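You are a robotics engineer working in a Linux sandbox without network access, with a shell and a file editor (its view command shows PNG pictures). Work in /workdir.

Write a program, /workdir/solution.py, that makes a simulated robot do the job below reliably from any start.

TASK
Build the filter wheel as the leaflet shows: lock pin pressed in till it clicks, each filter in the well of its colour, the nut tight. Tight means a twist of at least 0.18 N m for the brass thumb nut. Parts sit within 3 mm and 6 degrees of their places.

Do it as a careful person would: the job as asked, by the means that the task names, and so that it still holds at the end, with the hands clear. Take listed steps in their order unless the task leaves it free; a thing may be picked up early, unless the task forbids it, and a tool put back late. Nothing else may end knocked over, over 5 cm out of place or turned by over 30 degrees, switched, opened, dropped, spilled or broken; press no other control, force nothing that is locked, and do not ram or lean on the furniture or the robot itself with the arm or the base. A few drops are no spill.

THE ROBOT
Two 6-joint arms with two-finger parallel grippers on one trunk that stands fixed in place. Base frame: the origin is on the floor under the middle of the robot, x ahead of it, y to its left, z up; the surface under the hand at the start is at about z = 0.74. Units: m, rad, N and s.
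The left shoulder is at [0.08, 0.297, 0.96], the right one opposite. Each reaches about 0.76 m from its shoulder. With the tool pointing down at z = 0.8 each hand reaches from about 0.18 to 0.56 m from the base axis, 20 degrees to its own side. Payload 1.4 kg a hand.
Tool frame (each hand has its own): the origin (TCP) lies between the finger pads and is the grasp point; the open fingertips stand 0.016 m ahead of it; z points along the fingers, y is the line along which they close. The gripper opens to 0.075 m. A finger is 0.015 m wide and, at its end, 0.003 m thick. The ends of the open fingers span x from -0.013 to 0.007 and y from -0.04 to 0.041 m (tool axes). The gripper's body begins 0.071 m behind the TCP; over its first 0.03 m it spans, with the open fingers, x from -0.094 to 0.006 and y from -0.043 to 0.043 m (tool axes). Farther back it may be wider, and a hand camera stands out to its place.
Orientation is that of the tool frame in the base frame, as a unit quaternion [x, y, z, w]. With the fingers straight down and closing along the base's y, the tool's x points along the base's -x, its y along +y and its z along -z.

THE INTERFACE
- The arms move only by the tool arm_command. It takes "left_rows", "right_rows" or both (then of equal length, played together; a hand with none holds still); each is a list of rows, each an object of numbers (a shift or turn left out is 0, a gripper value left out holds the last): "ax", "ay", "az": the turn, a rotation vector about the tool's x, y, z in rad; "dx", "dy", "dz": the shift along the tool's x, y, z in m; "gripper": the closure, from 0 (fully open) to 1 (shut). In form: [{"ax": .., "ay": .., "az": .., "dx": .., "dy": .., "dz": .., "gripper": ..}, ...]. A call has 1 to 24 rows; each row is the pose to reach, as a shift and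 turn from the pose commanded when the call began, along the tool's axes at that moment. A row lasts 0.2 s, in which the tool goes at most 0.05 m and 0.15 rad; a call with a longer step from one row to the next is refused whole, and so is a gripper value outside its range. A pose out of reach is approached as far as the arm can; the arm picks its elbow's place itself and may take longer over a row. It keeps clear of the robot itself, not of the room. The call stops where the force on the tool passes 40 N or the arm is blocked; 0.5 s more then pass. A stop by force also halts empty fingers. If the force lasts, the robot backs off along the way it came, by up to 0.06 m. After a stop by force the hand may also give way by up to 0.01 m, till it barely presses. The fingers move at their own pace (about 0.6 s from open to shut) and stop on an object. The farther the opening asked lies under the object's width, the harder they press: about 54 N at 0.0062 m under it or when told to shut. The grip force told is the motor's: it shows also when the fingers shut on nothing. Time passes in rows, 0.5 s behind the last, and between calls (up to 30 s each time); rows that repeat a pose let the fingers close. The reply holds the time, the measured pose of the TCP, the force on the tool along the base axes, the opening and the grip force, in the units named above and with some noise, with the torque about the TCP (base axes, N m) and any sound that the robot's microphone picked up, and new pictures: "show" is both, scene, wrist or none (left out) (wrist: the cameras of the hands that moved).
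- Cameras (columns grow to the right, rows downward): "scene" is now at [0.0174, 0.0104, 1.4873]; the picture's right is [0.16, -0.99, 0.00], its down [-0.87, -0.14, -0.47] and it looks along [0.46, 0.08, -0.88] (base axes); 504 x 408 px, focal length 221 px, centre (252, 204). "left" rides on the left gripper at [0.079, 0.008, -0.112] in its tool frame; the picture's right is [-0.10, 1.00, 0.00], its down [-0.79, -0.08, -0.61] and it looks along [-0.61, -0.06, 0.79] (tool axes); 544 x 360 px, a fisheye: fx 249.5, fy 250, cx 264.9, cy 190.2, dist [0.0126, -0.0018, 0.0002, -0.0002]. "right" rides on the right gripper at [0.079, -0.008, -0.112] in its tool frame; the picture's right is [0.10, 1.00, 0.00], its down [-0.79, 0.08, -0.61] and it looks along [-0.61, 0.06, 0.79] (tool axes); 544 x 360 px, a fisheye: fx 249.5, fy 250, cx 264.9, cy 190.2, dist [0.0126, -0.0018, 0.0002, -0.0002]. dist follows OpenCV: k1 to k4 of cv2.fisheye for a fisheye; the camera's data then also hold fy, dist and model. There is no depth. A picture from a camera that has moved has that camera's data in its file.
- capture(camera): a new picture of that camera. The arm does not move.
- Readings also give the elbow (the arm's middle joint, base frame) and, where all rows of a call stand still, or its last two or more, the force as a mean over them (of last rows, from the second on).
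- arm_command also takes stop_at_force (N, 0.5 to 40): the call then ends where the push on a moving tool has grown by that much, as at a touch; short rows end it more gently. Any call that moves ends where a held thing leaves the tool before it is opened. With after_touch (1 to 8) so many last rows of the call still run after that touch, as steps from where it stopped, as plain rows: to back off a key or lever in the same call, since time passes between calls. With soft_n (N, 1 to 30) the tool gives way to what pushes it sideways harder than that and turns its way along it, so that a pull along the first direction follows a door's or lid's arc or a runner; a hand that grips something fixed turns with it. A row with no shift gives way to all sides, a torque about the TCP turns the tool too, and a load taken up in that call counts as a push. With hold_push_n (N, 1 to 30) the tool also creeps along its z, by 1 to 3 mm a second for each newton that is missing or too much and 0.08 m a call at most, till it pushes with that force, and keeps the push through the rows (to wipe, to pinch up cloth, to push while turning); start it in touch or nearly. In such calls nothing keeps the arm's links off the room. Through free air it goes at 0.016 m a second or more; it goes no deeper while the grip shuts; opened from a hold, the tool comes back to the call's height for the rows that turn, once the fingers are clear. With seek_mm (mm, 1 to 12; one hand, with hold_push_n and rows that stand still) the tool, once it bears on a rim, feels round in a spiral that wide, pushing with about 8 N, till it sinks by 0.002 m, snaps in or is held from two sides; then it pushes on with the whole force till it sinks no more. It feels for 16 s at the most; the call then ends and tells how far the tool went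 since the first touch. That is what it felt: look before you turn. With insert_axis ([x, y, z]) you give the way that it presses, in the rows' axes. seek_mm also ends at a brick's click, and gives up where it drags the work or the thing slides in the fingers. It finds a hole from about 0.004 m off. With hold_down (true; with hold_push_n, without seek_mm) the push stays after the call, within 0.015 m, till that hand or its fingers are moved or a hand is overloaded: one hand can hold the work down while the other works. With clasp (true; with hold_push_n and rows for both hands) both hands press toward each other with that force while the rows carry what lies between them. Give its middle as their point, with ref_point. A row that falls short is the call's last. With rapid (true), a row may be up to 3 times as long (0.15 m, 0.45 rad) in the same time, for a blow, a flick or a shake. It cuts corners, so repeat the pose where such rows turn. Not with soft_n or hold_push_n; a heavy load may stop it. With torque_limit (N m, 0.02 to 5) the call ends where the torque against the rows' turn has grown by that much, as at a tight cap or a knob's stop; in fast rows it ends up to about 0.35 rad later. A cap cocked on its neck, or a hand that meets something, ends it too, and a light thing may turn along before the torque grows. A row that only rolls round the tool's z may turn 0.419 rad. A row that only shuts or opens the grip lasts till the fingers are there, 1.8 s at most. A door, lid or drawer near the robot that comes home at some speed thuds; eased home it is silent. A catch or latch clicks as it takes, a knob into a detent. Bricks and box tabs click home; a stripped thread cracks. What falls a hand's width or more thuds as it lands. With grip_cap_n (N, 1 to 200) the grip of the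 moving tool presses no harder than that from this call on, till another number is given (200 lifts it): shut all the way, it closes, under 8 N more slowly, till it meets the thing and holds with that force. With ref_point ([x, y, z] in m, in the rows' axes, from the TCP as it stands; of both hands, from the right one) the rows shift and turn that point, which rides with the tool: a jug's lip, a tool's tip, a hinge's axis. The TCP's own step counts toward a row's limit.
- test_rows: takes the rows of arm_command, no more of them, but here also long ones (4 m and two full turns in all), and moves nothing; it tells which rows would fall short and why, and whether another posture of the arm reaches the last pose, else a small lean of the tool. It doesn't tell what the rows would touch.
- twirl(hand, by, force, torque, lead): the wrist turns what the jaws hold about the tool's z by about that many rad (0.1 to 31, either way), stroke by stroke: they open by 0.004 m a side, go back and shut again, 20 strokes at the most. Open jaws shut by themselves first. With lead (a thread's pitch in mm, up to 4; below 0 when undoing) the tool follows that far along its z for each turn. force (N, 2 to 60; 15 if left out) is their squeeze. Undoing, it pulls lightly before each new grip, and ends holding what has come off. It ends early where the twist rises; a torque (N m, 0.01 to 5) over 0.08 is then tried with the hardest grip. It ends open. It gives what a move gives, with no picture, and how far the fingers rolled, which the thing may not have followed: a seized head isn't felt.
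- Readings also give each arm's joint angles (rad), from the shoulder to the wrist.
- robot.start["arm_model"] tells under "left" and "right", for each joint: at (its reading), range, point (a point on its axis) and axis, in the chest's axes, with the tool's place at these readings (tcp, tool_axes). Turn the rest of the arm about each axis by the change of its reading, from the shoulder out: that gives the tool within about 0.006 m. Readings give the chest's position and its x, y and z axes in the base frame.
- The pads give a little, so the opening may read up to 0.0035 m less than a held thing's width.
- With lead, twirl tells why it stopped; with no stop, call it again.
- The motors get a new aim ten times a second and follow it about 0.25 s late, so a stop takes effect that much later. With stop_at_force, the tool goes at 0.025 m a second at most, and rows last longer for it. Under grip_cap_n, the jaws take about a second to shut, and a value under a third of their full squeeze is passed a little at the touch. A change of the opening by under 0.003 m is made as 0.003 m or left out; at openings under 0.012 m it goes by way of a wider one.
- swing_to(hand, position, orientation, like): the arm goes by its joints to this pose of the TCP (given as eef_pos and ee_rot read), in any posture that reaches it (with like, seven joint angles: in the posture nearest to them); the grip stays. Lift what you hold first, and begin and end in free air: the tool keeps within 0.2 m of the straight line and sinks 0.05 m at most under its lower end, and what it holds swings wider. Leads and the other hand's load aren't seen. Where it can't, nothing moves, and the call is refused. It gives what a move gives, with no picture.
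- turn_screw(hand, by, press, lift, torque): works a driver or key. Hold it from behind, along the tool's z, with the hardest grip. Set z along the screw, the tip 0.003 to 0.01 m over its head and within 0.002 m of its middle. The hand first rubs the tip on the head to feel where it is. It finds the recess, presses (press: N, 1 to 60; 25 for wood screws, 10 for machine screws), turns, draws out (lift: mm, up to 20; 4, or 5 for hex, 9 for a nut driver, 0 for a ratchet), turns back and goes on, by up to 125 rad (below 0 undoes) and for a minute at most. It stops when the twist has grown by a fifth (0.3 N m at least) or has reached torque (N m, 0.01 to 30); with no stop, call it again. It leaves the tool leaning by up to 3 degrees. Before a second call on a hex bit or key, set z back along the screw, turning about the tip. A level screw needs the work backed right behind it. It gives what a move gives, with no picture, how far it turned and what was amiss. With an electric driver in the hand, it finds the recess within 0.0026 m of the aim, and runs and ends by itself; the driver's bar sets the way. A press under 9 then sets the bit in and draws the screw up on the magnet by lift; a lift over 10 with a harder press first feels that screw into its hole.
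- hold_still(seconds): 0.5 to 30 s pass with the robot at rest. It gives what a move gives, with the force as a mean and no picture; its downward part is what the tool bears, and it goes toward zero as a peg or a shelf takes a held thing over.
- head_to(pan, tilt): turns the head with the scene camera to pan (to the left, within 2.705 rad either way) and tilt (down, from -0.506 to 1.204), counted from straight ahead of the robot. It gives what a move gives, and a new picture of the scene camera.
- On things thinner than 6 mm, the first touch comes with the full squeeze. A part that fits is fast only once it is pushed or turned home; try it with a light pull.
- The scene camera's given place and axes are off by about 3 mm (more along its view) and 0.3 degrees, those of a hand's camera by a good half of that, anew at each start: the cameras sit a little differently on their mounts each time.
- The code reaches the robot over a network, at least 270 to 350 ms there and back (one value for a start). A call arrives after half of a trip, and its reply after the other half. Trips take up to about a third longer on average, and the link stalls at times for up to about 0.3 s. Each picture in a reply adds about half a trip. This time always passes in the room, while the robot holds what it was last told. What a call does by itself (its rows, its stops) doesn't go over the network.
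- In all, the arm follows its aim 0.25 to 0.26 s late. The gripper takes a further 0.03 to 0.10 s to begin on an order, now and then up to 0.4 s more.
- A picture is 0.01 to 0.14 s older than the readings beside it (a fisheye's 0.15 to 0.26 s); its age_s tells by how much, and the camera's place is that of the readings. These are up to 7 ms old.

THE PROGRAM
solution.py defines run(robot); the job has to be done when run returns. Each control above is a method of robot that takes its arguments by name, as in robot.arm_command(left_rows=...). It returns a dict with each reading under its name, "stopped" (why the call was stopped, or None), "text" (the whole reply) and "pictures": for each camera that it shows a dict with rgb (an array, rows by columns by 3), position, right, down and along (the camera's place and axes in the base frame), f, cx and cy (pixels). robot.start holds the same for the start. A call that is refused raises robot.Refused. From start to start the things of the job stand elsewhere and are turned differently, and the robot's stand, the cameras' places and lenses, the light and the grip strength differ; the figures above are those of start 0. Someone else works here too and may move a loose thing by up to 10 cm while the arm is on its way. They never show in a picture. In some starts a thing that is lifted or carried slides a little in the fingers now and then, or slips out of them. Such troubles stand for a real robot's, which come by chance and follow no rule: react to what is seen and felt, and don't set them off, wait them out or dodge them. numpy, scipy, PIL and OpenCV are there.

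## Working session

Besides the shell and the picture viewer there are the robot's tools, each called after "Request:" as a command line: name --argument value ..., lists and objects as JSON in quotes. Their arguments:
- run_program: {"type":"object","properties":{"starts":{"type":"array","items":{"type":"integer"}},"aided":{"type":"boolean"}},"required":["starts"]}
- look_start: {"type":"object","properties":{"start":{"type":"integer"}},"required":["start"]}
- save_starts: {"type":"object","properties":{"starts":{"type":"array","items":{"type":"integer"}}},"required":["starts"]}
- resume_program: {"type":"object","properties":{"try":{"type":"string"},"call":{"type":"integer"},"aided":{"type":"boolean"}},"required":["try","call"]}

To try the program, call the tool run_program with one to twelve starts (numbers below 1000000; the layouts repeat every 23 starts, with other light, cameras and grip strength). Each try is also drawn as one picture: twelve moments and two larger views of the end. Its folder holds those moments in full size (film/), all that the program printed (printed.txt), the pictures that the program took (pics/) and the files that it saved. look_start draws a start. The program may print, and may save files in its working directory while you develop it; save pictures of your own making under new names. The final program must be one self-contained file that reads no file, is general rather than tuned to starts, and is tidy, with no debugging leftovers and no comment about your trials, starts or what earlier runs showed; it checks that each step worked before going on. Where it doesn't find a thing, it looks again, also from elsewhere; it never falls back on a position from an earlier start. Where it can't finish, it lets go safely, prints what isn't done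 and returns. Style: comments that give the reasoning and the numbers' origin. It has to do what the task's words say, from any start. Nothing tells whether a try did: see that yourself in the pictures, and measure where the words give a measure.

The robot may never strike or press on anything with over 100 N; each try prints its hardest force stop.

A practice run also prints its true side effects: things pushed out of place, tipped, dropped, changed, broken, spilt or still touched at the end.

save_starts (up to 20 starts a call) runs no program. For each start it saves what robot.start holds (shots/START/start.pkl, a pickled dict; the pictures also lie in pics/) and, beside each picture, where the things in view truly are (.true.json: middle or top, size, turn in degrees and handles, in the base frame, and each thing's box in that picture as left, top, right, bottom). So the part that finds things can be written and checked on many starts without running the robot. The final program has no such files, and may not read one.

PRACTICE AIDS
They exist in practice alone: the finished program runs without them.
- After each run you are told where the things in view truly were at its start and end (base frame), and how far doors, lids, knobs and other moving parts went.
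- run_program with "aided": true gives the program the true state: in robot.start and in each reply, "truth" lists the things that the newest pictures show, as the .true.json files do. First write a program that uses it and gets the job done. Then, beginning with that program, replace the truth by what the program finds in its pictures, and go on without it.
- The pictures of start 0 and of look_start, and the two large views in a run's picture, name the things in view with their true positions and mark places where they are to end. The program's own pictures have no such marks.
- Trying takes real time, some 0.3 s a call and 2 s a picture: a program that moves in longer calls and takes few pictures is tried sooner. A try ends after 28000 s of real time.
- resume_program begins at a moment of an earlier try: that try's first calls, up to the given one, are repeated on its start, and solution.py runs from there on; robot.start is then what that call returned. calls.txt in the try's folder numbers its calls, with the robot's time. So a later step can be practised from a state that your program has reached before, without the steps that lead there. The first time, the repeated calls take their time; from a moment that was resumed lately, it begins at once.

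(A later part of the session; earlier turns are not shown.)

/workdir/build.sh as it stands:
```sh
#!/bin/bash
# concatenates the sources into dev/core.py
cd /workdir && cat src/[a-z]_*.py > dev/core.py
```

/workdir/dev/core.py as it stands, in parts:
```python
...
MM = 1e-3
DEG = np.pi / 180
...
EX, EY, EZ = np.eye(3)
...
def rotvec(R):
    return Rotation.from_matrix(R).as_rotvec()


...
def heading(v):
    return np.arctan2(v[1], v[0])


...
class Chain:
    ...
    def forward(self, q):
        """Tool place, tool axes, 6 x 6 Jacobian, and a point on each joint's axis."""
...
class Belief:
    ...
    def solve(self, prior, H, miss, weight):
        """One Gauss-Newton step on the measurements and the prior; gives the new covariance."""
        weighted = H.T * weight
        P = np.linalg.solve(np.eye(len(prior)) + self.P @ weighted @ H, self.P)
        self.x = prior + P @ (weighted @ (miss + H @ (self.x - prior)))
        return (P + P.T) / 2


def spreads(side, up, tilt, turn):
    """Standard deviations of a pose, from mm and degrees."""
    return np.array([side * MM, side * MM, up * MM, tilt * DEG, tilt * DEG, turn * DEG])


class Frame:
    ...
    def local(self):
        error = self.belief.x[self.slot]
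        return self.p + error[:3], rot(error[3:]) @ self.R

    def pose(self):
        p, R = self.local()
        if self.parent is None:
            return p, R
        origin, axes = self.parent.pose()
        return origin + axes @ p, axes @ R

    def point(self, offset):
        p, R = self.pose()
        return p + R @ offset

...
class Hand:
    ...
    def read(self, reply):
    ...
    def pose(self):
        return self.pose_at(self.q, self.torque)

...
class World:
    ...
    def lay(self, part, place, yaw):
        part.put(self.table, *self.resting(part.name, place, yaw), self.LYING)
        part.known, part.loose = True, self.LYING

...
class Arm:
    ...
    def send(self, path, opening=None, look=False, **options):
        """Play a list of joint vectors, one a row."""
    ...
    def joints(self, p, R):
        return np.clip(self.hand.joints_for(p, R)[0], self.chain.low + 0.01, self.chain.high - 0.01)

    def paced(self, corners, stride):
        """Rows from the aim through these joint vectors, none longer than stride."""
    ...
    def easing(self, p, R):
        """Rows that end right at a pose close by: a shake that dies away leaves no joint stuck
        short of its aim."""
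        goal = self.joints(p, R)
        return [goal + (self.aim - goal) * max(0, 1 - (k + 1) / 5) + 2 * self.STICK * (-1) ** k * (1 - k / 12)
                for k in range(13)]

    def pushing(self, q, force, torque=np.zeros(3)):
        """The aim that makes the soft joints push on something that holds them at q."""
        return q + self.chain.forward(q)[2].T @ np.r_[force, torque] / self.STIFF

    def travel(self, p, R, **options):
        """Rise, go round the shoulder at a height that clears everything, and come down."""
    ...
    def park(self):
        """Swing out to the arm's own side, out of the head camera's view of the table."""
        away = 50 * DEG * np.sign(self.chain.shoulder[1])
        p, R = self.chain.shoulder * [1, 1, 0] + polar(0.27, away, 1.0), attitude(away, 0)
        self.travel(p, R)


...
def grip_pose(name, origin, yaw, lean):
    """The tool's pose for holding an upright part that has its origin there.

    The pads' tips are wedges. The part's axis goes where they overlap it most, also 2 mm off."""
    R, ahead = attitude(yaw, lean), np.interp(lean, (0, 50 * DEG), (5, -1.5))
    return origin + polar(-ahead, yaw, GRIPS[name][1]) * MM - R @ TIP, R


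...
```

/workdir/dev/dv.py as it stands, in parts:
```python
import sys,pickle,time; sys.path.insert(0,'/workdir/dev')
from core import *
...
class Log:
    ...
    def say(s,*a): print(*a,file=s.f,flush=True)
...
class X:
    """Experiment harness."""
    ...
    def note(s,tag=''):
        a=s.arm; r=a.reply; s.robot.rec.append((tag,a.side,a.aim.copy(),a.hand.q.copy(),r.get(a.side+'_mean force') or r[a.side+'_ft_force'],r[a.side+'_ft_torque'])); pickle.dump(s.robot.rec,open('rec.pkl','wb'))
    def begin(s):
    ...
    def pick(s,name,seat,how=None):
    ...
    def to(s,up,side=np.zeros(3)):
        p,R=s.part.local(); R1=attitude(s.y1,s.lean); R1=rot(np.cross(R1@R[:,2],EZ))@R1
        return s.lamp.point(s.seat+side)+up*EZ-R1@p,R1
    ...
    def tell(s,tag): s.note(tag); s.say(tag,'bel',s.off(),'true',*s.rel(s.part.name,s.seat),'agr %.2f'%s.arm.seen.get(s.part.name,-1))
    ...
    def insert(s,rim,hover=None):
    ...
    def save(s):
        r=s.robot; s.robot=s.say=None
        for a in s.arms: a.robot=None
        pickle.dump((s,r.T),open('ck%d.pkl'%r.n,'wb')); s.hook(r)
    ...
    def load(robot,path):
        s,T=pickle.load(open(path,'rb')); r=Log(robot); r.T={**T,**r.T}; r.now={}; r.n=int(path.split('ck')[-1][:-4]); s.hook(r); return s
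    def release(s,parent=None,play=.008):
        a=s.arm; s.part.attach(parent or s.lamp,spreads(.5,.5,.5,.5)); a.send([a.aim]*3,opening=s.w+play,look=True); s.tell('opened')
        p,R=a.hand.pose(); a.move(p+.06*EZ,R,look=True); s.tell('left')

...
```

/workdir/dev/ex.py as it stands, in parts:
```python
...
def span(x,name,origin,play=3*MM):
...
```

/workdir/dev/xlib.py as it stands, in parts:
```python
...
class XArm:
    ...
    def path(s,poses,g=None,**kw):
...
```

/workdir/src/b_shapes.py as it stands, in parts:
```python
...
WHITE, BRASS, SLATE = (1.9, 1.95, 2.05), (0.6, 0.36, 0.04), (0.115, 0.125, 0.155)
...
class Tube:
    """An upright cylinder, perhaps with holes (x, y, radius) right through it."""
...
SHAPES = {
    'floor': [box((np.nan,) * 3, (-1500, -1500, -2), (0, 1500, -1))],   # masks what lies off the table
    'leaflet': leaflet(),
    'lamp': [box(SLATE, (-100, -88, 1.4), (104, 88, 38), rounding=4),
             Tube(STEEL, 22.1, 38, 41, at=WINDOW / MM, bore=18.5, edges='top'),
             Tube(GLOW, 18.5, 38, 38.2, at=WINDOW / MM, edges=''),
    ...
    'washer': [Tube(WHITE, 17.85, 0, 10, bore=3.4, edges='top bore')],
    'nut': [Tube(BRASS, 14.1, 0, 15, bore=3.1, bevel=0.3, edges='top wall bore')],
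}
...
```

View /workdir/runs/023_start0/film.png

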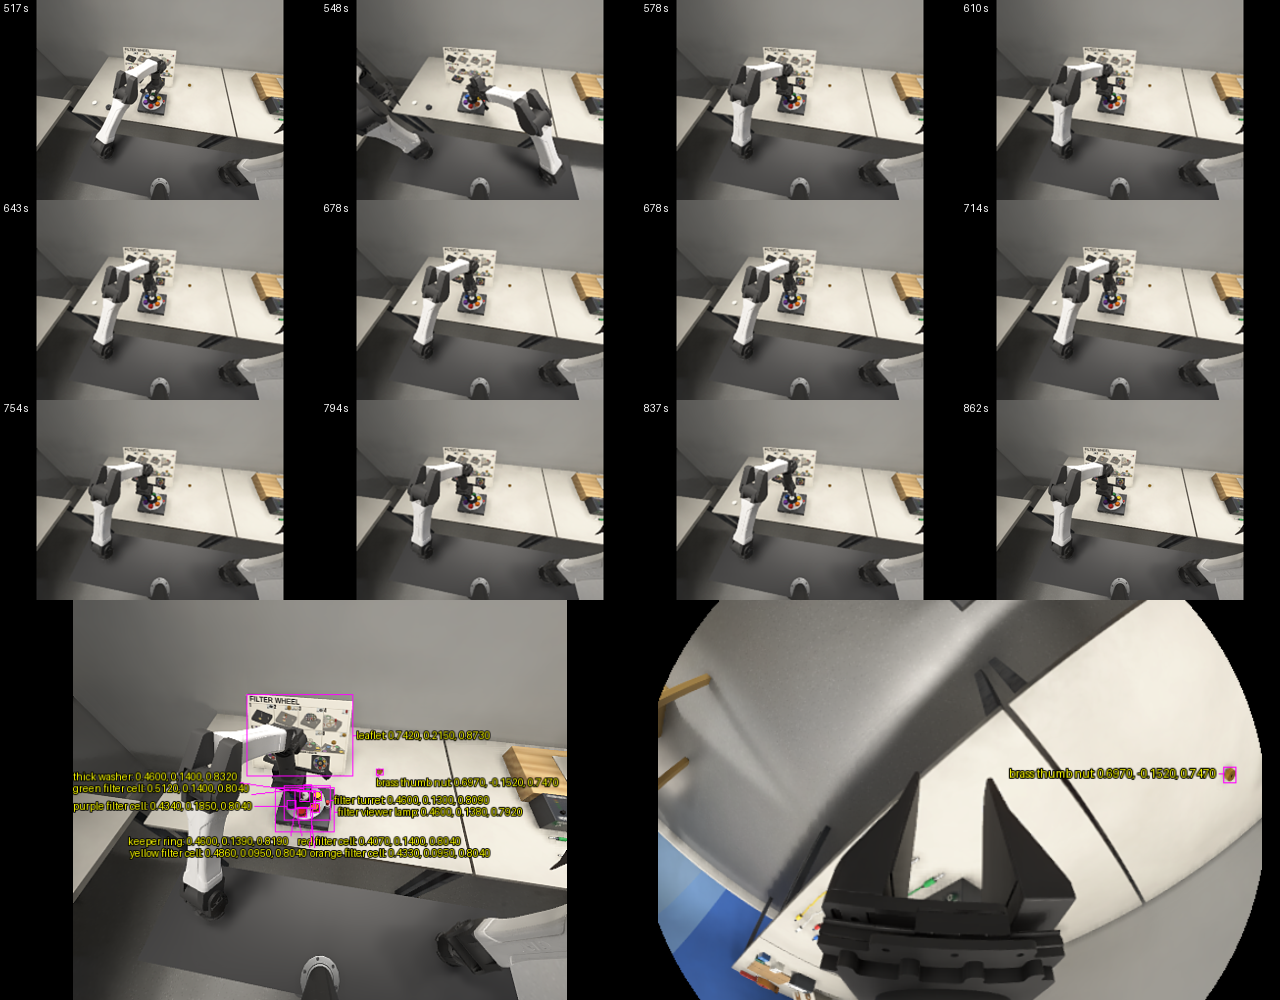

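```bash
cd /workdir && sed -n 168,192p runs/023_start0/calls.txt | cut -c1-260; ./L 023 -a | sed -n 5,12p | cut -c1-150; ls runs/023_start0; for r in 019 020 021; do echo $r; ./L $r -a | grep -E -B3 -A1 "left the tool" | cut -c1-200; done
```

```text
168 513.4 s arm_command
169 515.0 s arm_command
170 516.8 s arm_command
171 519.3 s arm_command
172 523.5 s arm_command
173 529.2 s arm_command
174 531.1 s arm_command
175 534.8 s arm_command
176 537.1 s arm_command
177 539.1 s arm_command
178 543.6 s arm_command
179 548.0 s arm_command
180 553.5 s arm_command
181 555.7 s arm_command
182 557.3 s arm_command
183 559.4 s arm_command
184 562.0 s arm_command
185 568.5 s arm_command
186 569.5 s arm_command
187 573.7 s arm_command
188 578.1 s arm_command
189 580.9 s arm_command
190 585.3 s arm_command
191 589.5 s arm_command
192 593.7 s arm_command
above bel [-0.  -0.   5.5] true [292.  237.  -97.5] 0 178  agr 0.33
  #188  left=15 t 578.1 F [-0.3, 0.6, -0.5] open 0.04 0.1  
at bel [ 0.  -0.   5.5] true [292.  237.  -97.5] 0 178  agr 0.34
  #189  left=6 t 580.9 F [-0.2, 0.1, -0.9] open 0.0 41.7  
gripped bel [ 0.  -0.   5.5] true [292.  237.  -97.5] 0 178  agr 0.40
  #190  left=15 t 585.3 F [-0.4, 0.2, 0.0] open 0.0 41.6  
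   y 32 lag -1.0 dq [ 9.  4.  3.  3.  8. -6.] [-0.03, -0.02, 0.03] {'c': array([ 0.7 , -0.15,  0.75]), 'yaw': 88.0, 'tilt': 0, 'z': [0.74, 0.755]} -90
  #191  left=14 t 589.5 F [-1.4, 1.1, 2.1] open 0.0 41.4  
calls.txt
ck196.pkl
ck205.pkl
ck214.pkl
ck223.pkl
ck232.pkl
ck241.pkl
ck250.pkl
ck259.pkl
film
film.png
log.txt
pics
printed.txt
rec.pkl
solution.py
019
[-2.2 -1.3  0. ] [0.54 0.23 0.94]
  #176  right=6 t 537.1 F [-0.2, 1.0, 0.9] open 0.0261 53.6  
closed [-2.2 -1.3 -1. ] [ 0.37 -0.08  0.53]
  #177  right=4 t 539.1 F [0.8, -0.5, -0.4] open 0.0 41.7 STOP stopped in row 4 (right hand): the held thing left the tool; the commanded pose is now the measured one stopped in row 4 (right hand): th
lifted 0.26302093 [-3.  -4.2 16.1] 0 [1.28 0.35] in hand [ 9.9   0.19 20.01]
020
closed [-2.2 -1.3 -1. ] [-0.05 -0.39 -0.19]
  #177  right=4 t 539.0 F [0.3, 0.0, -0.7] open 0.0264 54.1  
lifted 0.7853441 [-0.9 -1.5  0.4] 2 [1.55 0.52] in hand [ 8.92  0.42 17.11]
  #178  right=17 t 540.9 F [2.2, 0.9, 0.7] open 0.0 42.1 STOP stopped in row 5 (right hand): the held thing left the tool; the commanded pose is now the measured one stopped in row 5 (right hand): the
hover bel [265.4 228.1  30.9] true [321.  290.  -97.5] 180 139  agr 0.32
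021
```

```bash
cd /workdir && python - <<'E'
import re
s=open('src/b_shapes.py').read()
s=s.replace("""    'nut': [Tube(BRASS, 14.1, 0, 15, bore=3.1, bevel=0.3, edges='top wall bore')],""","""    'nut': [Tube(BRASS, 14.1, 4, 15, bore=3.1, bevel=0.3, edges='top wall bore'),
            Tube(BRASS, 8.5, 0, 4, bore=3.1, edges='')],""")
open('src/b_shapes.py','w').write(s)
E
./build.sh; cat > solution.py <<'E'
import sys; sys.path.insert(0,'/workdir/dev')
from ex import *
@guarded
def run(robot):
    x=X.load(robot,'/workdir/runs/023_start0/ck196.pkl'); say=x.say
    nut=x.P['nut']; nut.solids=SHAPES['nut']
    for k in range(3):
        x.arm.park(); x.robot.head_to(pan=.15,tilt=1); x.W.lay(nut,x.robot.T['nut']['c'],0); say(x.robot.T['nut'])
        x.pick('nut',97*MM*EZ); a=x.arm
        if a.hand.opening>.02: a.travel(*x.to(.025),look=True); x.tell('hover')
        if a.hand.opening>.02: break
    a.send([a.pushing(q,.6*EZ) for q in a.easing(*x.to(.017))],look=True); x.tell('low')
    rows=[a.pushing(q,.6*EZ) for q in a.easing(*x.to(.007))]; end=a.pushing(a.joints(*x.to(.003)),-2*EZ)
    a.send(rows+[rows[-1]+(end-rows[-1])*f for f in(.2,.4,.6,.8,1)],look=True); x.tell('try')
    a.send([a.hand.q.copy()]); x.release(); x.save()
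    a,lean,lo,hi=span(x,'nut',nut.pose()[0]); say('span',a.side,lean/DEG,lo/DEG,hi/DEG)
    x.arm.park(); x.arm=a; lo+=.1; hi-=.1
    G=lambda y,up=0: grip_pose('nut',x.lamp.point(nut.local()[0]*EZ)+(up+.003)*EZ,y,lean)
    a.travel(*G(hi,.03),opening=.04,look=True); x.tell('above')
    for k in range(8):
        a.send(a.easing(*G(hi)),look=True); x.tell('at'); a.send([a.aim]*4,opening=0,look=True); x.tell('gripped')
        if a.hand.opening<.02: break
        ys=np.linspace(hi,lo,5)
        for y0,y1 in zip(ys,ys[1:]):
            a.send(a.paced([a.pushing(a.joints(*G(y)),-2*EZ) for y in np.linspace(y0,y1,8)],.03)+[a.pushing(a.joints(*G(y1)),-2*EZ)],look=True)
            R=a.hand.pose()[1]; lag=rotvec(G(y1)[1]@R.T)[2]/DEG
            say('   y %.0f lag %.1f'%(y1/DEG,lag),'dq',((a.aim-a.hand.q)*1e3).round(0),a.reply[a.side+'_ft_torque'],*x.robot.T['nut'].values(),x.robot.T['lamp']['yaw'])
            if abs(lag)>3: break
        if abs(lag)>3: x.save(); break
        a.send([a.hand.q.copy()]*3,opening=.04,look=True); x.tell('opened')
        a.send(a.paced([a.joints(*G(y)) for y in np.linspace(lo,hi,30)],.04),look=True); x.tell('back'); x.save()
E
echo ok
```

```text
ok
```

Request:
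resume_program --try "023_start0" --call 196 --aided true

```text
start 0: the program ran to its end; ended at 955 s after 89 calls; force stops 0; side effects: none; picture: runs/024_start0/film.png
truly, at the start (base frame, m): filter viewer lamp middle [0.46, 0.138, 0.792], turned -90.0 degrees; opal diffuser middle [0.389, 0.555, 0.746], turned -51.0 degrees; brass collar middle [0.34, 0.252, 0.747], turned -180.0 degrees; filter turret middle [0.523, 0.385, 0.757], turned 8.0 degrees; red filter cell middle [0.479, -0.048, 0.748], turned 124.0 degrees; orange filter cell middle [0.39, -0.056, 0.748], turned -25.0 degrees; yellow filter cell middle [0.419, -0.004, 0.748], turned 89.0 degrees; green filter cell middle [0.626, -0.212, 0.748], turned -44.0 degrees; blue filter cell middle [0.333, -0.029, 0.748], turned 163.0 degrees; purple filter cell middle [0.326, 0.14, 0.748], turned 173.0 degrees; keeper ring middle [0.46, -0.148, 0.747], turned 44.0 degrees; thick washer middle [0.304, -0.123, 0.745], turned -109.0 degrees; brass thumb nut middle [0.703, -0.15, 0.747], turned 90.0 degrees; lock pin middle [0.332, 0.202, 0.747], turned -86.0 degrees; pin holder middle [0.375, 0.475, 0.75], turned -90.0 degrees
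truly, at the end (base frame, m): filter viewer lamp middle [0.46, 0.138, 0.792], turned -90.0 degrees; filter turret middle [0.46, 0.13, 0.809], turned -90.0 degrees; red filter cell middle [0.408, 0.14, 0.804], turned 140.0 degrees; orange filter cell middle [0.434, 0.095, 0.804], turned -6.0 degrees; yellow filter cell middle [0.486, 0.095, 0.804], turned 103.0 degrees; green filter cell middle [0.512, 0.14, 0.804], turned -18.0 degrees; blue filter cell middle [0.487, 0.185, 0.804], turned -83.0 degrees; purple filter cell middle [0.434, 0.185, 0.804], turned 137.0 degrees; keeper ring middle [0.46, 0.14, 0.819], turned 70.0 degrees; thick washer middle [0.46, 0.14, 0.832], turned -61.0 degrees; brass thumb nut middle [0.46, 0.14, 0.845], turned 137.0 degrees; lock pin middle [0.46, 0.052, 0.798], turned -146.0 degrees; leaflet middle [0.742, 0.215, 0.873], turned -88.0 degrees
```

```bash
cd /workdir && ./L 024 | cut -c1-170 | head -70
```

```text
  #198 head_to pan=0.15 tilt=1 t 615.2 F [1.0, -0.1, -0.8] open 0.036 0.0  
{'c': array([ 0.7 , -0.15,  0.75]), 'yaw': 88.0, 'tilt': 0, 'z': [0.74, 0.755]}
PICK nut right 50.0 13.088186757135698 47.65567408187733
seen {'nut': 0.73} [1.4 0.4 0.4]
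[1.  0.6 0.4] [-2.89 -1.95 -9.47]
[1.  0.6 0.4] [-0.2   0.1  -1.61]
closed [ 1.  -1.4 -0.6] [-0.07  0.81 -1.76]
lifted 0.71104956 [ 1.1 -1.2  2.1] 2 [2.39 0.77] in hand [ 7.62  0.13 15.71]
hover bel [ 3.8 -4.1  7.1] true [ 4.  -1.   6.5] 2 -148  agr 0.77
low bel [-0.3 -3.1  6. ] true [0.  0.  5.5] 0 -148  agr 0.73
try bel [-0.4 -2.9  5.7] true [0.  0.  5.5] 0 -148  agr 0.69
opened bel [ 0.8 -1.4  5.7] true [0.  0.  5.5] 0 -148  agr 0.74
left bel [ 0.6 -1.4  5.7] true [0.  0.  5.5] 0 -148  agr 0.71
span left 0.0 -141.73435645978765 93.26564354021234
above bel [-0.2 -0.8  5.5] true [0.  0.  5.5] 0 -148  agr 0.81
at bel [-0.3 -0.7  5.5] true [0.  0.  5.5] 0 -148  agr 0.78
gripped bel [-0.3 -0.7  5.5] true [0.  0.  5.5] 0 -148  agr 0.74
   y 32 lag -0.8 dq [ 5.  5.  4. -4.  5. -9.] [0.05, -0.01, 0.04] [0.46 0.14 0.85] 67.0 0 [0.842, 0.857] -90.0
   y -24 lag -0.8 dq [ 4.  4.  4. -1.  1. -9.] [0.13, 0.1, -0.02] [0.46 0.14 0.85] 12.0 0 [0.842, 0.857] -90.0
   y -80 lag -1.0 dq [  2.   1.  10.  -3.  -3. -17.] [0.1, -0.03, 0.08] [0.46 0.14 0.85] -44.0 0 [0.842, 0.857] -90.0
   y -136 lag -0.2 dq [-2.  2.  9.  0. -5. -3.] [0.09, 0.09, 0.03] [0.46 0.14 0.85] -100.0 0 [0.842, 0.857] -90.0
opened bel [-0.3 -0.7  5.4] true [0.  0.  4.5] 0 -10  agr 0.80
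back bel [-0.3 -0.7  5.4] true [0.  0.  4.5] 0 -10  agr 0.76
at bel [-0.3 -0.7  5.4] true [0.  0.  4.5] 0 -10  agr 0.77
gripped bel [-0.3 -0.7  5.4] true [0.  0.  4.5] 0 -11  agr 0.74
   y 32 lag -1.1 dq [  5.   8.   1.  -0.   3. -13.] [0.14, 0.14, 0.04] [0.46 0.14 0.85] -157.0 0 [0.842, 0.857] -90.0
   y -24 lag -0.9 dq [ 4.  3. 11. -2. -0. -9.] [0.08, 0.0, 0.05] [0.46 0.14 0.85] 146.0 0 [0.842, 0.857] -90.0
   y -80 lag -0.6 dq [  3.  -1.  16.  -6.   0. -13.] [0.01, -0.17, 0.06] [0.46 0.14 0.85] 90.0 0 [0.841, 0.856] -90.0
   y -136 lag -0.8 dq [ -3.  -0.  18.  -9.   1. -15.] [-0.26, -0.17, 0.01] [0.46 0.14 0.85] 33.0 0 [0.841, 0.856] -90.0
opened bel [-0.3 -0.7  5.4] true [0.  0.  4.5] 0 123  agr 0.82
back bel [-0.3 -0.7  5.4] true [0.  0.  4.5] 0 123  agr 0.76
at bel [-0.3 -0.7  5.4] true [0.  0.  4.5] 0 123  agr 0.75
gripped bel [-0.3 -0.7  5.4] true [0.  0.  4.5] 0 123  agr 0.74
   y 32 lag -1.0 dq [  6.   7.  -0.  -1.   7. -11.] [0.14, 0.12, 0.05] [0.46 0.14 0.85] -21.0 0 [0.841, 0.856] -90.0
   y -24 lag -1.1 dq [  4.   2.   9.  -5.   2. -14.] [0.06, -0.09, 0.01] [0.46 0.14 0.85] -77.0 0 [0.841, 0.856] -90.0
   y -80 lag -0.9 dq [  2.  -3.  16.  -6.  -4. -16.] [-0.03, -0.27, 0.01] [0.46 0.14 0.85] -132.0 0 [0.841, 0.856] -90.0
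   y -136 lag -0.3 dq [-3.  1. 14. -7. -5. -7.] [-0.09, -0.16, 0.02] [0.46 0.14 0.85] 171.0 0 [0.841, 0.856] -90.0
opened bel [-0.3 -0.7  5.3] true [0.  0.  3.5] 0 -99  agr 0.81
back bel [-0.3 -0.7  5.3] true [0.  0.  3.5] 0 -99  agr 0.74
at bel [-0.3 -0.7  5.3] true [0.  0.  3.5] 0 -99  agr 0.76
gripped bel [-0.3 -0.7  5.3] true [0.  0.  3.5] 0 -99  agr 0.74
   y 32 lag -0.8 dq [ 5. 11. -5.  4.  6. -8.] [0.13, 0.05, 0.04] [0.46 0.14 0.85] 116.0 0 [0.841, 0.856] -90.0
   y -24 lag -1.2 dq [  4.   1.  12.  -7.  -0. -15.] [0.0, -0.09, 0.05] [0.46 0.14 0.85] 60.0 0 [0.84, 0.855] -90.0
   y -80 lag -0.7 dq [  3.  -3.  18.  -9.  -0. -11.] [-0.04, -0.31, 0.09] [0.46 0.14 0.85] 3.0 0 [0.84, 0.855] -90.0
   y -136 lag -0.5 dq [-0.  2. 11. -3. -2. -9.] [-0.03, 0.0, 0.03] [0.46 0.14 0.85] -54.0 0 [0.84, 0.855] -90.0
opened bel [-0.3 -0.7  5.2] true [0.  0.  3.5] 0 36  agr 0.81
back bel [-0.3 -0.7  5.2] true [0.  0.  3.5] 0 36  agr 0.75
at bel [-0.3 -0.7  5.2] true [0.  0.  3.5] 0 36  agr 0.76
gripped bel [-0.3 -0.7  5.2] true [0.  0.  3.5] 0 36  agr 0.74
   y 32 lag -0.9 dq [ 6. 11. -5.  3. 10. -9.] [0.15, 0.21, 0.02] [0.46 0.14 0.85] -108.0 0 [0.84, 0.855] -90.0
   y -24 lag -0.8 dq [ 4.  4.  7. -4.  4. -9.] [0.03, 0.01, 0.06] [0.46 0.14 0.85] -164.0 0 [0.84, 0.855] -90.0
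   y -80 lag -0.4 dq [ 3.  2. 13. -5. -2. -9.] [0.06, -0.18, 0.0] [0.46 0.14 0.85] 141.0 0 [0.84, 0.855] -90.0
   y -136 lag -0.6 dq [ -0.   0.  18. -10.   1. -10.] [-0.02, 0.05, 0.05] [0.46 0.14 0.85] 87.0 0 [0.839, 0.854] -90.0
opened bel [-0.4 -0.7  5.2] true [0.  0.  2.5] 0 177  agr 0.81
back bel [-0.4 -0.7  5.2] true [0.  0.  2.5] 0 177  agr 0.74
at bel [-0.4 -0.7  5.2] true [0.  0.  2.5] 0 177  agr 0.75
gripped bel [-0.4 -0.7  5.2] true [0.  0.  2.5] 0 177  agr 0.73
   y 32 lag -1.0 dq [  4.   5.   3.  -2.   2. -12.] [0.05, 0.09, 0.03] [0.46 0.14 0.85] 32.0 0 [0.839, 0.854] -90.0
   y -24 lag -0.9 dq [  5.  -0.  11.  -4.   2. -10.] [0.11, -0.08, 0.04] [0.46 0.14 0.85] -24.0 0 [0.839, 0.854] -90.0
   y -80 lag -0.5 dq [  1.   0.  11.  -3.  -1. -10.] [0.05, -0.01, 0.03] [0.46 0.14 0.85] -81.0 0 [0.839, 0.854] -90.0
   y -136 lag -0.4 dq [-2. -0. 13. -4.  1. -8.] [-0.04, -0.08, 0.02] [0.46 0.14 0.85] -137.0 0 [0.839, 0.854] -90.0
opened bel [-0.4 -0.7  5.1] true [0.  0.  1.5] 0 -47  agr 0.81
back bel [-0.4 -0.7  5.1] true [0.  0.  1.5] 0 -47  agr 0.74
at bel [-0.3 -0.7  5.1] true [0.  0.  1.5] 0 -47  agr 0.74
gripped bel [-0.3 -0.7  5.1] true [0.  0.  1.5] 0 -47  agr 0.73
   y 32 lag -0.9 dq [  5.   4.   5.  -3.   6. -10.] [0.06, -0.04, 0.06] [0.46 0.14 0.85] 168.0 0 [0.839, 0.854] -90.0
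   y -24 lag -1.0 dq [  5.   0.  12.  -5.   1. -11.] [0.18, 0.08, 0.03] [0.46 0.14 0.85] 112.0 0 [0.839, 0.854] -90.0
   y -80 lag -0.6 dq [  2.   1.  11.  -3.  -2. -13.] [-0.02, -0.09, 0.03] [0.46 0.14 0.85] 56.0 0 [0.838, 0.853] -90.0
   y -136 lag -0.2 dq [-1.  0. 13. -5.  1. -5.] [-0.1, -0.12, 0.01] [0.46 0.14 0.85] -1.0 0 [0.838, 0.853] -90.0
opened bel [-0.3 -0.7  5.1] true [0.  0.  1.5] 0 89  agr 0.80
```

```bash
cd /workdir && ./L 024 | cut -c1-170 | tail -9; ls runs/024_start0/*.pkl; ./L 024 -a | tail -14 | cut -c1-120 | grep '#'
```

```text
back bel [-0.3 -0.7  5.1] true [0.  0.  1.5] 0 89  agr 0.74
at bel [-0.3 -0.7  5.1] true [0.  0.  1.5] 0 89  agr 0.75
gripped bel [-0.3 -0.7  5.1] true [0.  0.  1.5] 0 89  agr 0.72
   y 32 lag -1.3 dq [  5.  11.  -6.   3.   6. -16.] [0.23, 0.24, 0.08] [0.46 0.14 0.85] -55.0 0 [0.838, 0.853] -90.0
   y -24 lag -1.1 dq [  5.   2.  11.  -8.   2. -13.] [0.0, 0.01, 0.07] [0.46 0.14 0.84] -111.0 0 [0.838, 0.853] -90.0
   y -80 lag -0.6 dq [  3.   4.   6.  -1.  -1. -12.] [0.05, -0.12, 0.04] [0.46 0.14 0.84] -167.0 0 [0.838, 0.853] -90.0
   y -136 lag -0.6 dq [ -2.   1.  12.  -1.  -3. -10.] [-0.14, -0.27, 0.03] [0.46 0.14 0.84] 137.0 0 [0.838, 0.853] -90.0
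opened bel [-0.3 -0.7  5.1] true [0.  0.  0.5] 0 -133  agr 0.80
back bel [-0.3 -0.7  5.1] true [0.  0.  0.5] 0 -133  agr 0.73
runs/024_start0/ck210.pkl
runs/024_start0/ck222.pkl
runs/024_start0/ck231.pkl
runs/024_start0/ck240.pkl
runs/024_start0/ck249.pkl
runs/024_start0/ck258.pkl
runs/024_start0/ck267.pkl
runs/024_start0/ck276.pkl
runs/024_start0/ck285.pkl
runs/024_start0/rec.pkl
  #279  left=15 t 929.8 F [-0.6, 0.2, 0.9] open 0.027 53.9  
  #280  left=14 t 934.1 F [3.2, -1.2, 2.4] open 0.027 54.2  
  #281  left=14 t 938.3 F [1.3, -1.7, 3.2] open 0.027 54.0  
  #282  left=14 t 942.5 F [-0.7, -1.2, 3.5] open 0.0267 53.8  
  #283  left=5 t 945.0 F [-0.6, 0.2, -0.5] open 0.0397 0.0  
  #284  left=24 t 951.2 F [5.3, -1.9, -0.6] open 0.0397 0.1  
  #285  left=11 t 954.3 F [1.7, 0.3, -0.7] open 0.0397 0.1  
```

```bash
cd /workdir && cat > solution.py <<'E'
import sys; sys.path.insert(0,'/workdir/dev')
from ex import *
@guarded
def run(robot):
    x=X.load(robot,'/workdir/runs/024_start0/ck285.pkl'); say=x.say
    nut=x.P['nut']; nut.put(x.lamp,97.5*MM*EZ,np.eye(3),spreads(.1,.3,.1,0)); a=x.arm; lean=0; lo,hi=-141.7*DEG+.1,93.3*DEG-.1
    G=lambda y,up=0: grip_pose('nut',x.lamp.point(nut.local()[0]*EZ)+(up+.003)*EZ,y,lean)
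    n=0
    for k in range(3):
        a.send(a.easing(*G(hi)),look=True); x.tell('at'); a.send([a.aim]*4,opening=0,look=True); x.tell('gripped')
        y=hi
        while y>lo+.1:
            d=(20 if n==0 else 4)*DEG
            a.send(a.paced([a.joints(*G(v)) for v in np.linspace(y,y-d,4)],.03)+[a.joints(*G(y-d))]*2,look=True); y-=d
            R=a.hand.pose()[1]; lag=rotvec(G(y)[1]@R.T)[2]/DEG; J=a.chain.forward(a.hand.q)[2]; w=np.linalg.solve(J.T,a.STIFF*(a.aim-a.hand.q))
            say('   y %.0f lag %.1f'%(y/DEG,lag),'dq',((a.aim-a.hand.q)*1e3).round(0),'w',w[[2,5]],a.reply[a.side+'_ft_torque'],x.robot.T['nut']['yaw'],x.robot.T['nut']['z'][0],x.robot.T['lamp']['yaw'],'bel',round(heading(x.lamp.pose()[1][:,0])/DEG,2),a.hand.opening)
            if abs(lag)>2 or n: n+=1
            if n==1: x.save()
            if n>12 or abs(x.robot.T['lamp']['yaw']+90)>6: break
        a.send([a.hand.q.copy()]*3,opening=.04,look=True); x.tell('opened')
        if n>12 or abs(x.robot.T['lamp']['yaw']+90)>6: break
        a.send(a.paced([a.joints(*G(y)) for y in np.linspace(y,hi,30)],.04),look=True); x.tell('back'); x.save()
E
echo ok
```

```text
ok
```

Request:
resume_program --try "024_start0" --call 285 --aided true

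```text
start 0: the program ran to its end; ended at 1091 s after 45 calls; force stops 0; side effects: none; picture: runs/025_start0/film.png
truly, at the start (base frame, m): filter viewer lamp middle [0.46, 0.138, 0.792], turned -90.0 degrees; opal diffuser middle [0.389, 0.555, 0.746], turned -51.0 degrees; brass collar middle [0.34, 0.252, 0.747], turned -180.0 degrees; filter turret middle [0.523, 0.385, 0.757], turned 8.0 degrees; red filter cell middle [0.479, -0.048, 0.748], turned 124.0 degrees; orange filter cell middle [0.39, -0.056, 0.748], turned -25.0 degrees; yellow filter cell middle [0.419, -0.004, 0.748], turned 89.0 degrees; green filter cell middle [0.626, -0.212, 0.748], turned -44.0 degrees; blue filter cell middle [0.333, -0.029, 0.748], turned 163.0 degrees; purple filter cell middle [0.326, 0.14, 0.748], turned 173.0 degrees; keeper ring middle [0.46, -0.148, 0.747], turned 44.0 degrees; thick washer middle [0.304, -0.123, 0.745], turned -109.0 degrees; brass thumb nut middle [0.703, -0.15, 0.747], turned 90.0 degrees; lock pin middle [0.332, 0.202, 0.747], turned -86.0 degrees; pin holder middle [0.375, 0.475, 0.75], turned -90.0 degrees
truly, at the end (base frame, m): filter viewer lamp middle [0.46, 0.138, 0.792], turned -90.0 degrees; filter turret middle [0.46, 0.13, 0.809], turned -90.0 degrees; red filter cell middle [0.408, 0.14, 0.804], turned 140.0 degrees; orange filter cell middle [0.434, 0.095, 0.804], turned -6.0 degrees; yellow filter cell middle [0.486, 0.095, 0.804], turned 103.0 degrees; green filter cell middle [0.512, 0.14, 0.804], turned -18.0 degrees; blue filter cell middle [0.487, 0.185, 0.804], turned -83.0 degrees; purple filter cell middle [0.434, 0.185, 0.804], turned 137.0 degrees; keeper ring middle [0.46,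 0.14, 0.819], turned 70.0 degrees; thick washer middle [0.46, 0.14, 0.832], turned -61.0 degrees; brass thumb nut middle [0.46, 0.14, 0.844], turned 103.0 degrees; lock pin middle [0.46, 0.052, 0.798], turned -146.0 degrees; leaflet middle [0.742, 0.215, 0.873], turned -88.0 degrees
```

```bash
cd /workdir && ./L 025 | cut -c1-190 | head -70
```

```text
at bel [-0.1 -0.2  0.7] true [0.  0.  0.5] 0 -133  agr 0.73
gripped bel [-0.1 -0.3  0.8] true [0.  0.  0.5] 0 -134  agr 0.70
   y 68 lag -0.6 dq [ 5. -1. -7.  5. -3. -6.] w [ 1.64 -0.2 ] [0.08, 0.05, 0.01] 116.0 0.838 -90.0 bel -90.0 0.0261
   y 48 lag -0.7 dq [ 6. -6. -0.  2.  1. -5.] w [0.57 0.01] [0.15, 0.07, 0.05] 96.0 0.837 -90.0 bel -90.0 0.0261
   y 28 lag -1.0 dq [  6.  -6.  -1.   6.  -0. -11.] w [ 0.75 -0.08] [0.14, 0.09, 0.04] 76.0 0.837 -90.0 bel -90.0 0.0261
   y 8 lag -1.1 dq [  4.   5. -19.  23.  -2. -15.] w [ 4.71 -0.39] [0.23, 0.03, 0.06] 56.0 0.837 -90.0 bel -90.0 0.0261
   y -12 lag -1.0 dq [  4.   1. -11.  20.   0. -13.] w [ 3.38 -0.16] [0.15, -0.05, 0.04] 36.0 0.837 -90.0 bel -90.0 0.0261
   y -32 lag -0.9 dq [  4. -11.  10.   4.   1. -14.] w [-1.78 -0.29] [0.18, -0.18, 0.07] 15.0 0.837 -90.0 bel -90.0 0.0261
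   y -52 lag -0.5 dq [  2.  -9.   8.   7.   2. -11.] w [-1.08 -0.34] [-0.08, 0.17, 0.07] -5.0 0.837 -90.0 bel -90.0 0.0261
   y -72 lag -0.5 dq [-0. -9.  5.  6.  6. -9.] w [-0.41 -0.32] [0.09, -0.2, 0.02] -25.0 0.837 -90.0 bel -90.0 0.0261
   y -92 lag -0.6 dq [ -2. -10.  10.  -2.   7. -12.] w [-1.25 -0.53] [-0.03, -0.34, 0.04] -45.0 0.837 -90.0 bel -90.0 0.0261
   y -112 lag -0.5 dq [ -1. -10.   8.  -2.  11. -13.] w [-0.69 -0.5 ] [-0.13, -0.32, 0.09] -66.0 0.837 -90.0 bel -90.0 0.0261
   y -132 lag -0.1 dq [-3. -8.  3. -6. 10. -3.] w [-0.05 -0.24] [0.08, 0.09, 0.07] -86.0 0.837 -90.0 bel -90.0 0.0261
opened bel [-0.3 -0.3  0.4] true [ 0.   0.  -0.5] 0 4  agr 0.81
back bel [-0.3 -0.4  0.4] true [ 0.   0.  -0.5] 0 4  agr 0.75
at bel [-0.3 -0.4  0.4] true [ 0.   0.  -0.5] 0 4  agr 0.74
gripped bel [-0.3 -0.4  0.4] true [ 0.   0.  -0.5] 0 4  agr 0.72
   y 68 lag -0.2 dq [ 5. -9. -0.  2. -4.  1.] w [0.86 0.11] [-0.12, -0.34, -0.02] -106.0 0.837 -90.0 bel -90.0 0.0267
   y 48 lag -0.7 dq [ 4. -6. -5.  7. -1. -6.] w [ 1.74 -0.11] [-0.07, -0.03, 0.02] -125.0 0.837 -90.0 bel -90.0 0.0267
   y 28 lag -0.7 dq [  5. -11.   4.   4.  -2.  -6.] w [0.09 0.1 ] [-0.12, -0.1, 0.0] -145.0 0.837 -90.0 bel -90.0 0.0267
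   y 8 lag -0.9 dq [  4. -10.   1.   8.  -3. -12.] w [ 0.55 -0.05] [0.05, 0.06, 0.02] -165.0 0.837 -90.0 bel -90.0 0.0267
   y -12 lag -1.0 dq [  4.  -8.  -3.  15.   1. -13.] w [ 1.53 -0.13] [0.11, -0.02, 0.06] 176.0 0.837 -90.0 bel -90.0 0.0267
   y -32 lag -0.8 dq [  3. -11.   4.  11.   1. -10.] w [ 0.01 -0.19] [0.15, -0.04, 0.04] 156.0 0.837 -90.0 bel -90.0 0.0267
   y -52 lag -0.8 dq [  3. -14.   8.   8.   2. -16.] w [-0.81 -0.44] [0.12, -0.15, 0.03] 136.0 0.837 -90.0 bel -90.0 0.0267
   y -72 lag -1.5 dq [  4. -12.   7.   6.  10. -24.] w [-0.47 -0.55] [0.07, -0.16, 0.14] 123.0 0.837 -90.0 bel -90.0 0.0261
   y -92 lag -4.1 dq [  4. -11.   7.  11.  16. -64.] w [-0.16 -0.92] [0.03, -0.24, 0.51] 108.0 0.837 -90.0 bel -90.0 0.0261
   y -96 lag -4.2 dq [  4. -12.   9.  10.  18. -67.] w [-0.47 -1.04] [0.02, -0.05, 0.55] 106.0 0.837 -90.0 bel -90.0 0.0261
   y -100 lag -4.7 dq [  4. -19.  21.  -0.  21. -76.] w [-2.57 -1.53] [-0.12, -0.43, 0.55] 104.0 0.837 -90.0 bel -90.0 0.0264
   y -104 lag -4.0 dq [  4. -13.  13.   4.  24. -66.] w [-1.22 -1.14] [-0.06, -0.42, 0.46] 104.0 0.837 -90.0 bel -90.0 0.0267
   y -108 lag -3.2 dq [  1. -12.  10.   7.  24. -57.] w [-0.67 -0.97] [-0.08, -0.33, 0.46] 104.0 0.837 -90.0 bel -90.0 0.0267
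   y -112 lag -1.4 dq [ -2. -14.  12.  -4.  28. -28.] w [-1.16 -0.76] [-0.09, -0.3, 0.13] 103.0 0.837 -90.0 bel -90.0 0.0261
   y -116 lag -1.4 dq [ -5.  -8.   4.   3.  30. -29.] w [ 0.14 -0.48] [0.06, 0.04, 0.21] 103.0 0.837 -90.0 bel -90.0 0.0258
   y -120 lag -2.3 dq [ -5. -13.  12.  -4.  34. -46.] w [-1.1  -0.89] [-0.15, -0.29, 0.31] 103.0 0.837 -90.0 bel -90.0 0.0258
  #320  left=5 t 1059.7 F [0.2, 0.4, 0.6] open 0.0 41.0 STOP stopped in row 4 (left hand): the held thing left the tool; the commanded pose is now the measured one stopped in row 4 (left han
   y -124 lag -0.1 dq [0. 0. 0. 0. 0. 0.] w [-0.  0.] [0.0, 0.01, 0.01] 103.0 0.837 -90.0 bel -90.0 0.0
   y -128 lag 0.9 dq [-18.  -6.   4. -17.  60.  -4.] w [-0.68 -0.21] [0.0, 0.03, 0.03] 103.0 0.837 -90.0 bel -90.0 0.0
   y -132 lag 0.8 dq [-22.  -9.   7. -22.  58.  -7.] w [-1.08 -0.33] [0.03, 0.03, 0.05] 103.0 0.837 -90.0 bel -90.01 0.0
opened bel [-0.3 -0.4  0.2] true [ 0.   0.  -0.5] 0 -167  agr 0.86
back bel [-0.3 -0.4  0.2] true [ 0.   0.  -0.5] 0 -167  agr 0.73
at bel [-0.3 -0.4  0.2] true [ 0.   0.  -0.5] 0 -167  agr 0.75
gripped bel [-0.3 -0.4  0.2] true [ 0.   0.  -0.5] 0 -167  agr 0.73
   y 84 lag -2.5 dq [  4.   7. -11.  -3.  -8. -41.] w [ 1.12 -0.68] [-0.01, -0.03, 0.37] 103.0 0.837 -90.0 bel -90.01 0.0261
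   y 80 lag -3.0 dq [  2.   1.   1. -16. -11. -49.] w [-0.77 -0.47] [0.06, -0.04, 0.47] 103.0 0.837 -90.0 bel -90.01 0.0264
opened bel [-0.3 -0.4  0.3] true [ 0.   0.  -0.5] 0 -167  agr 0.77
```

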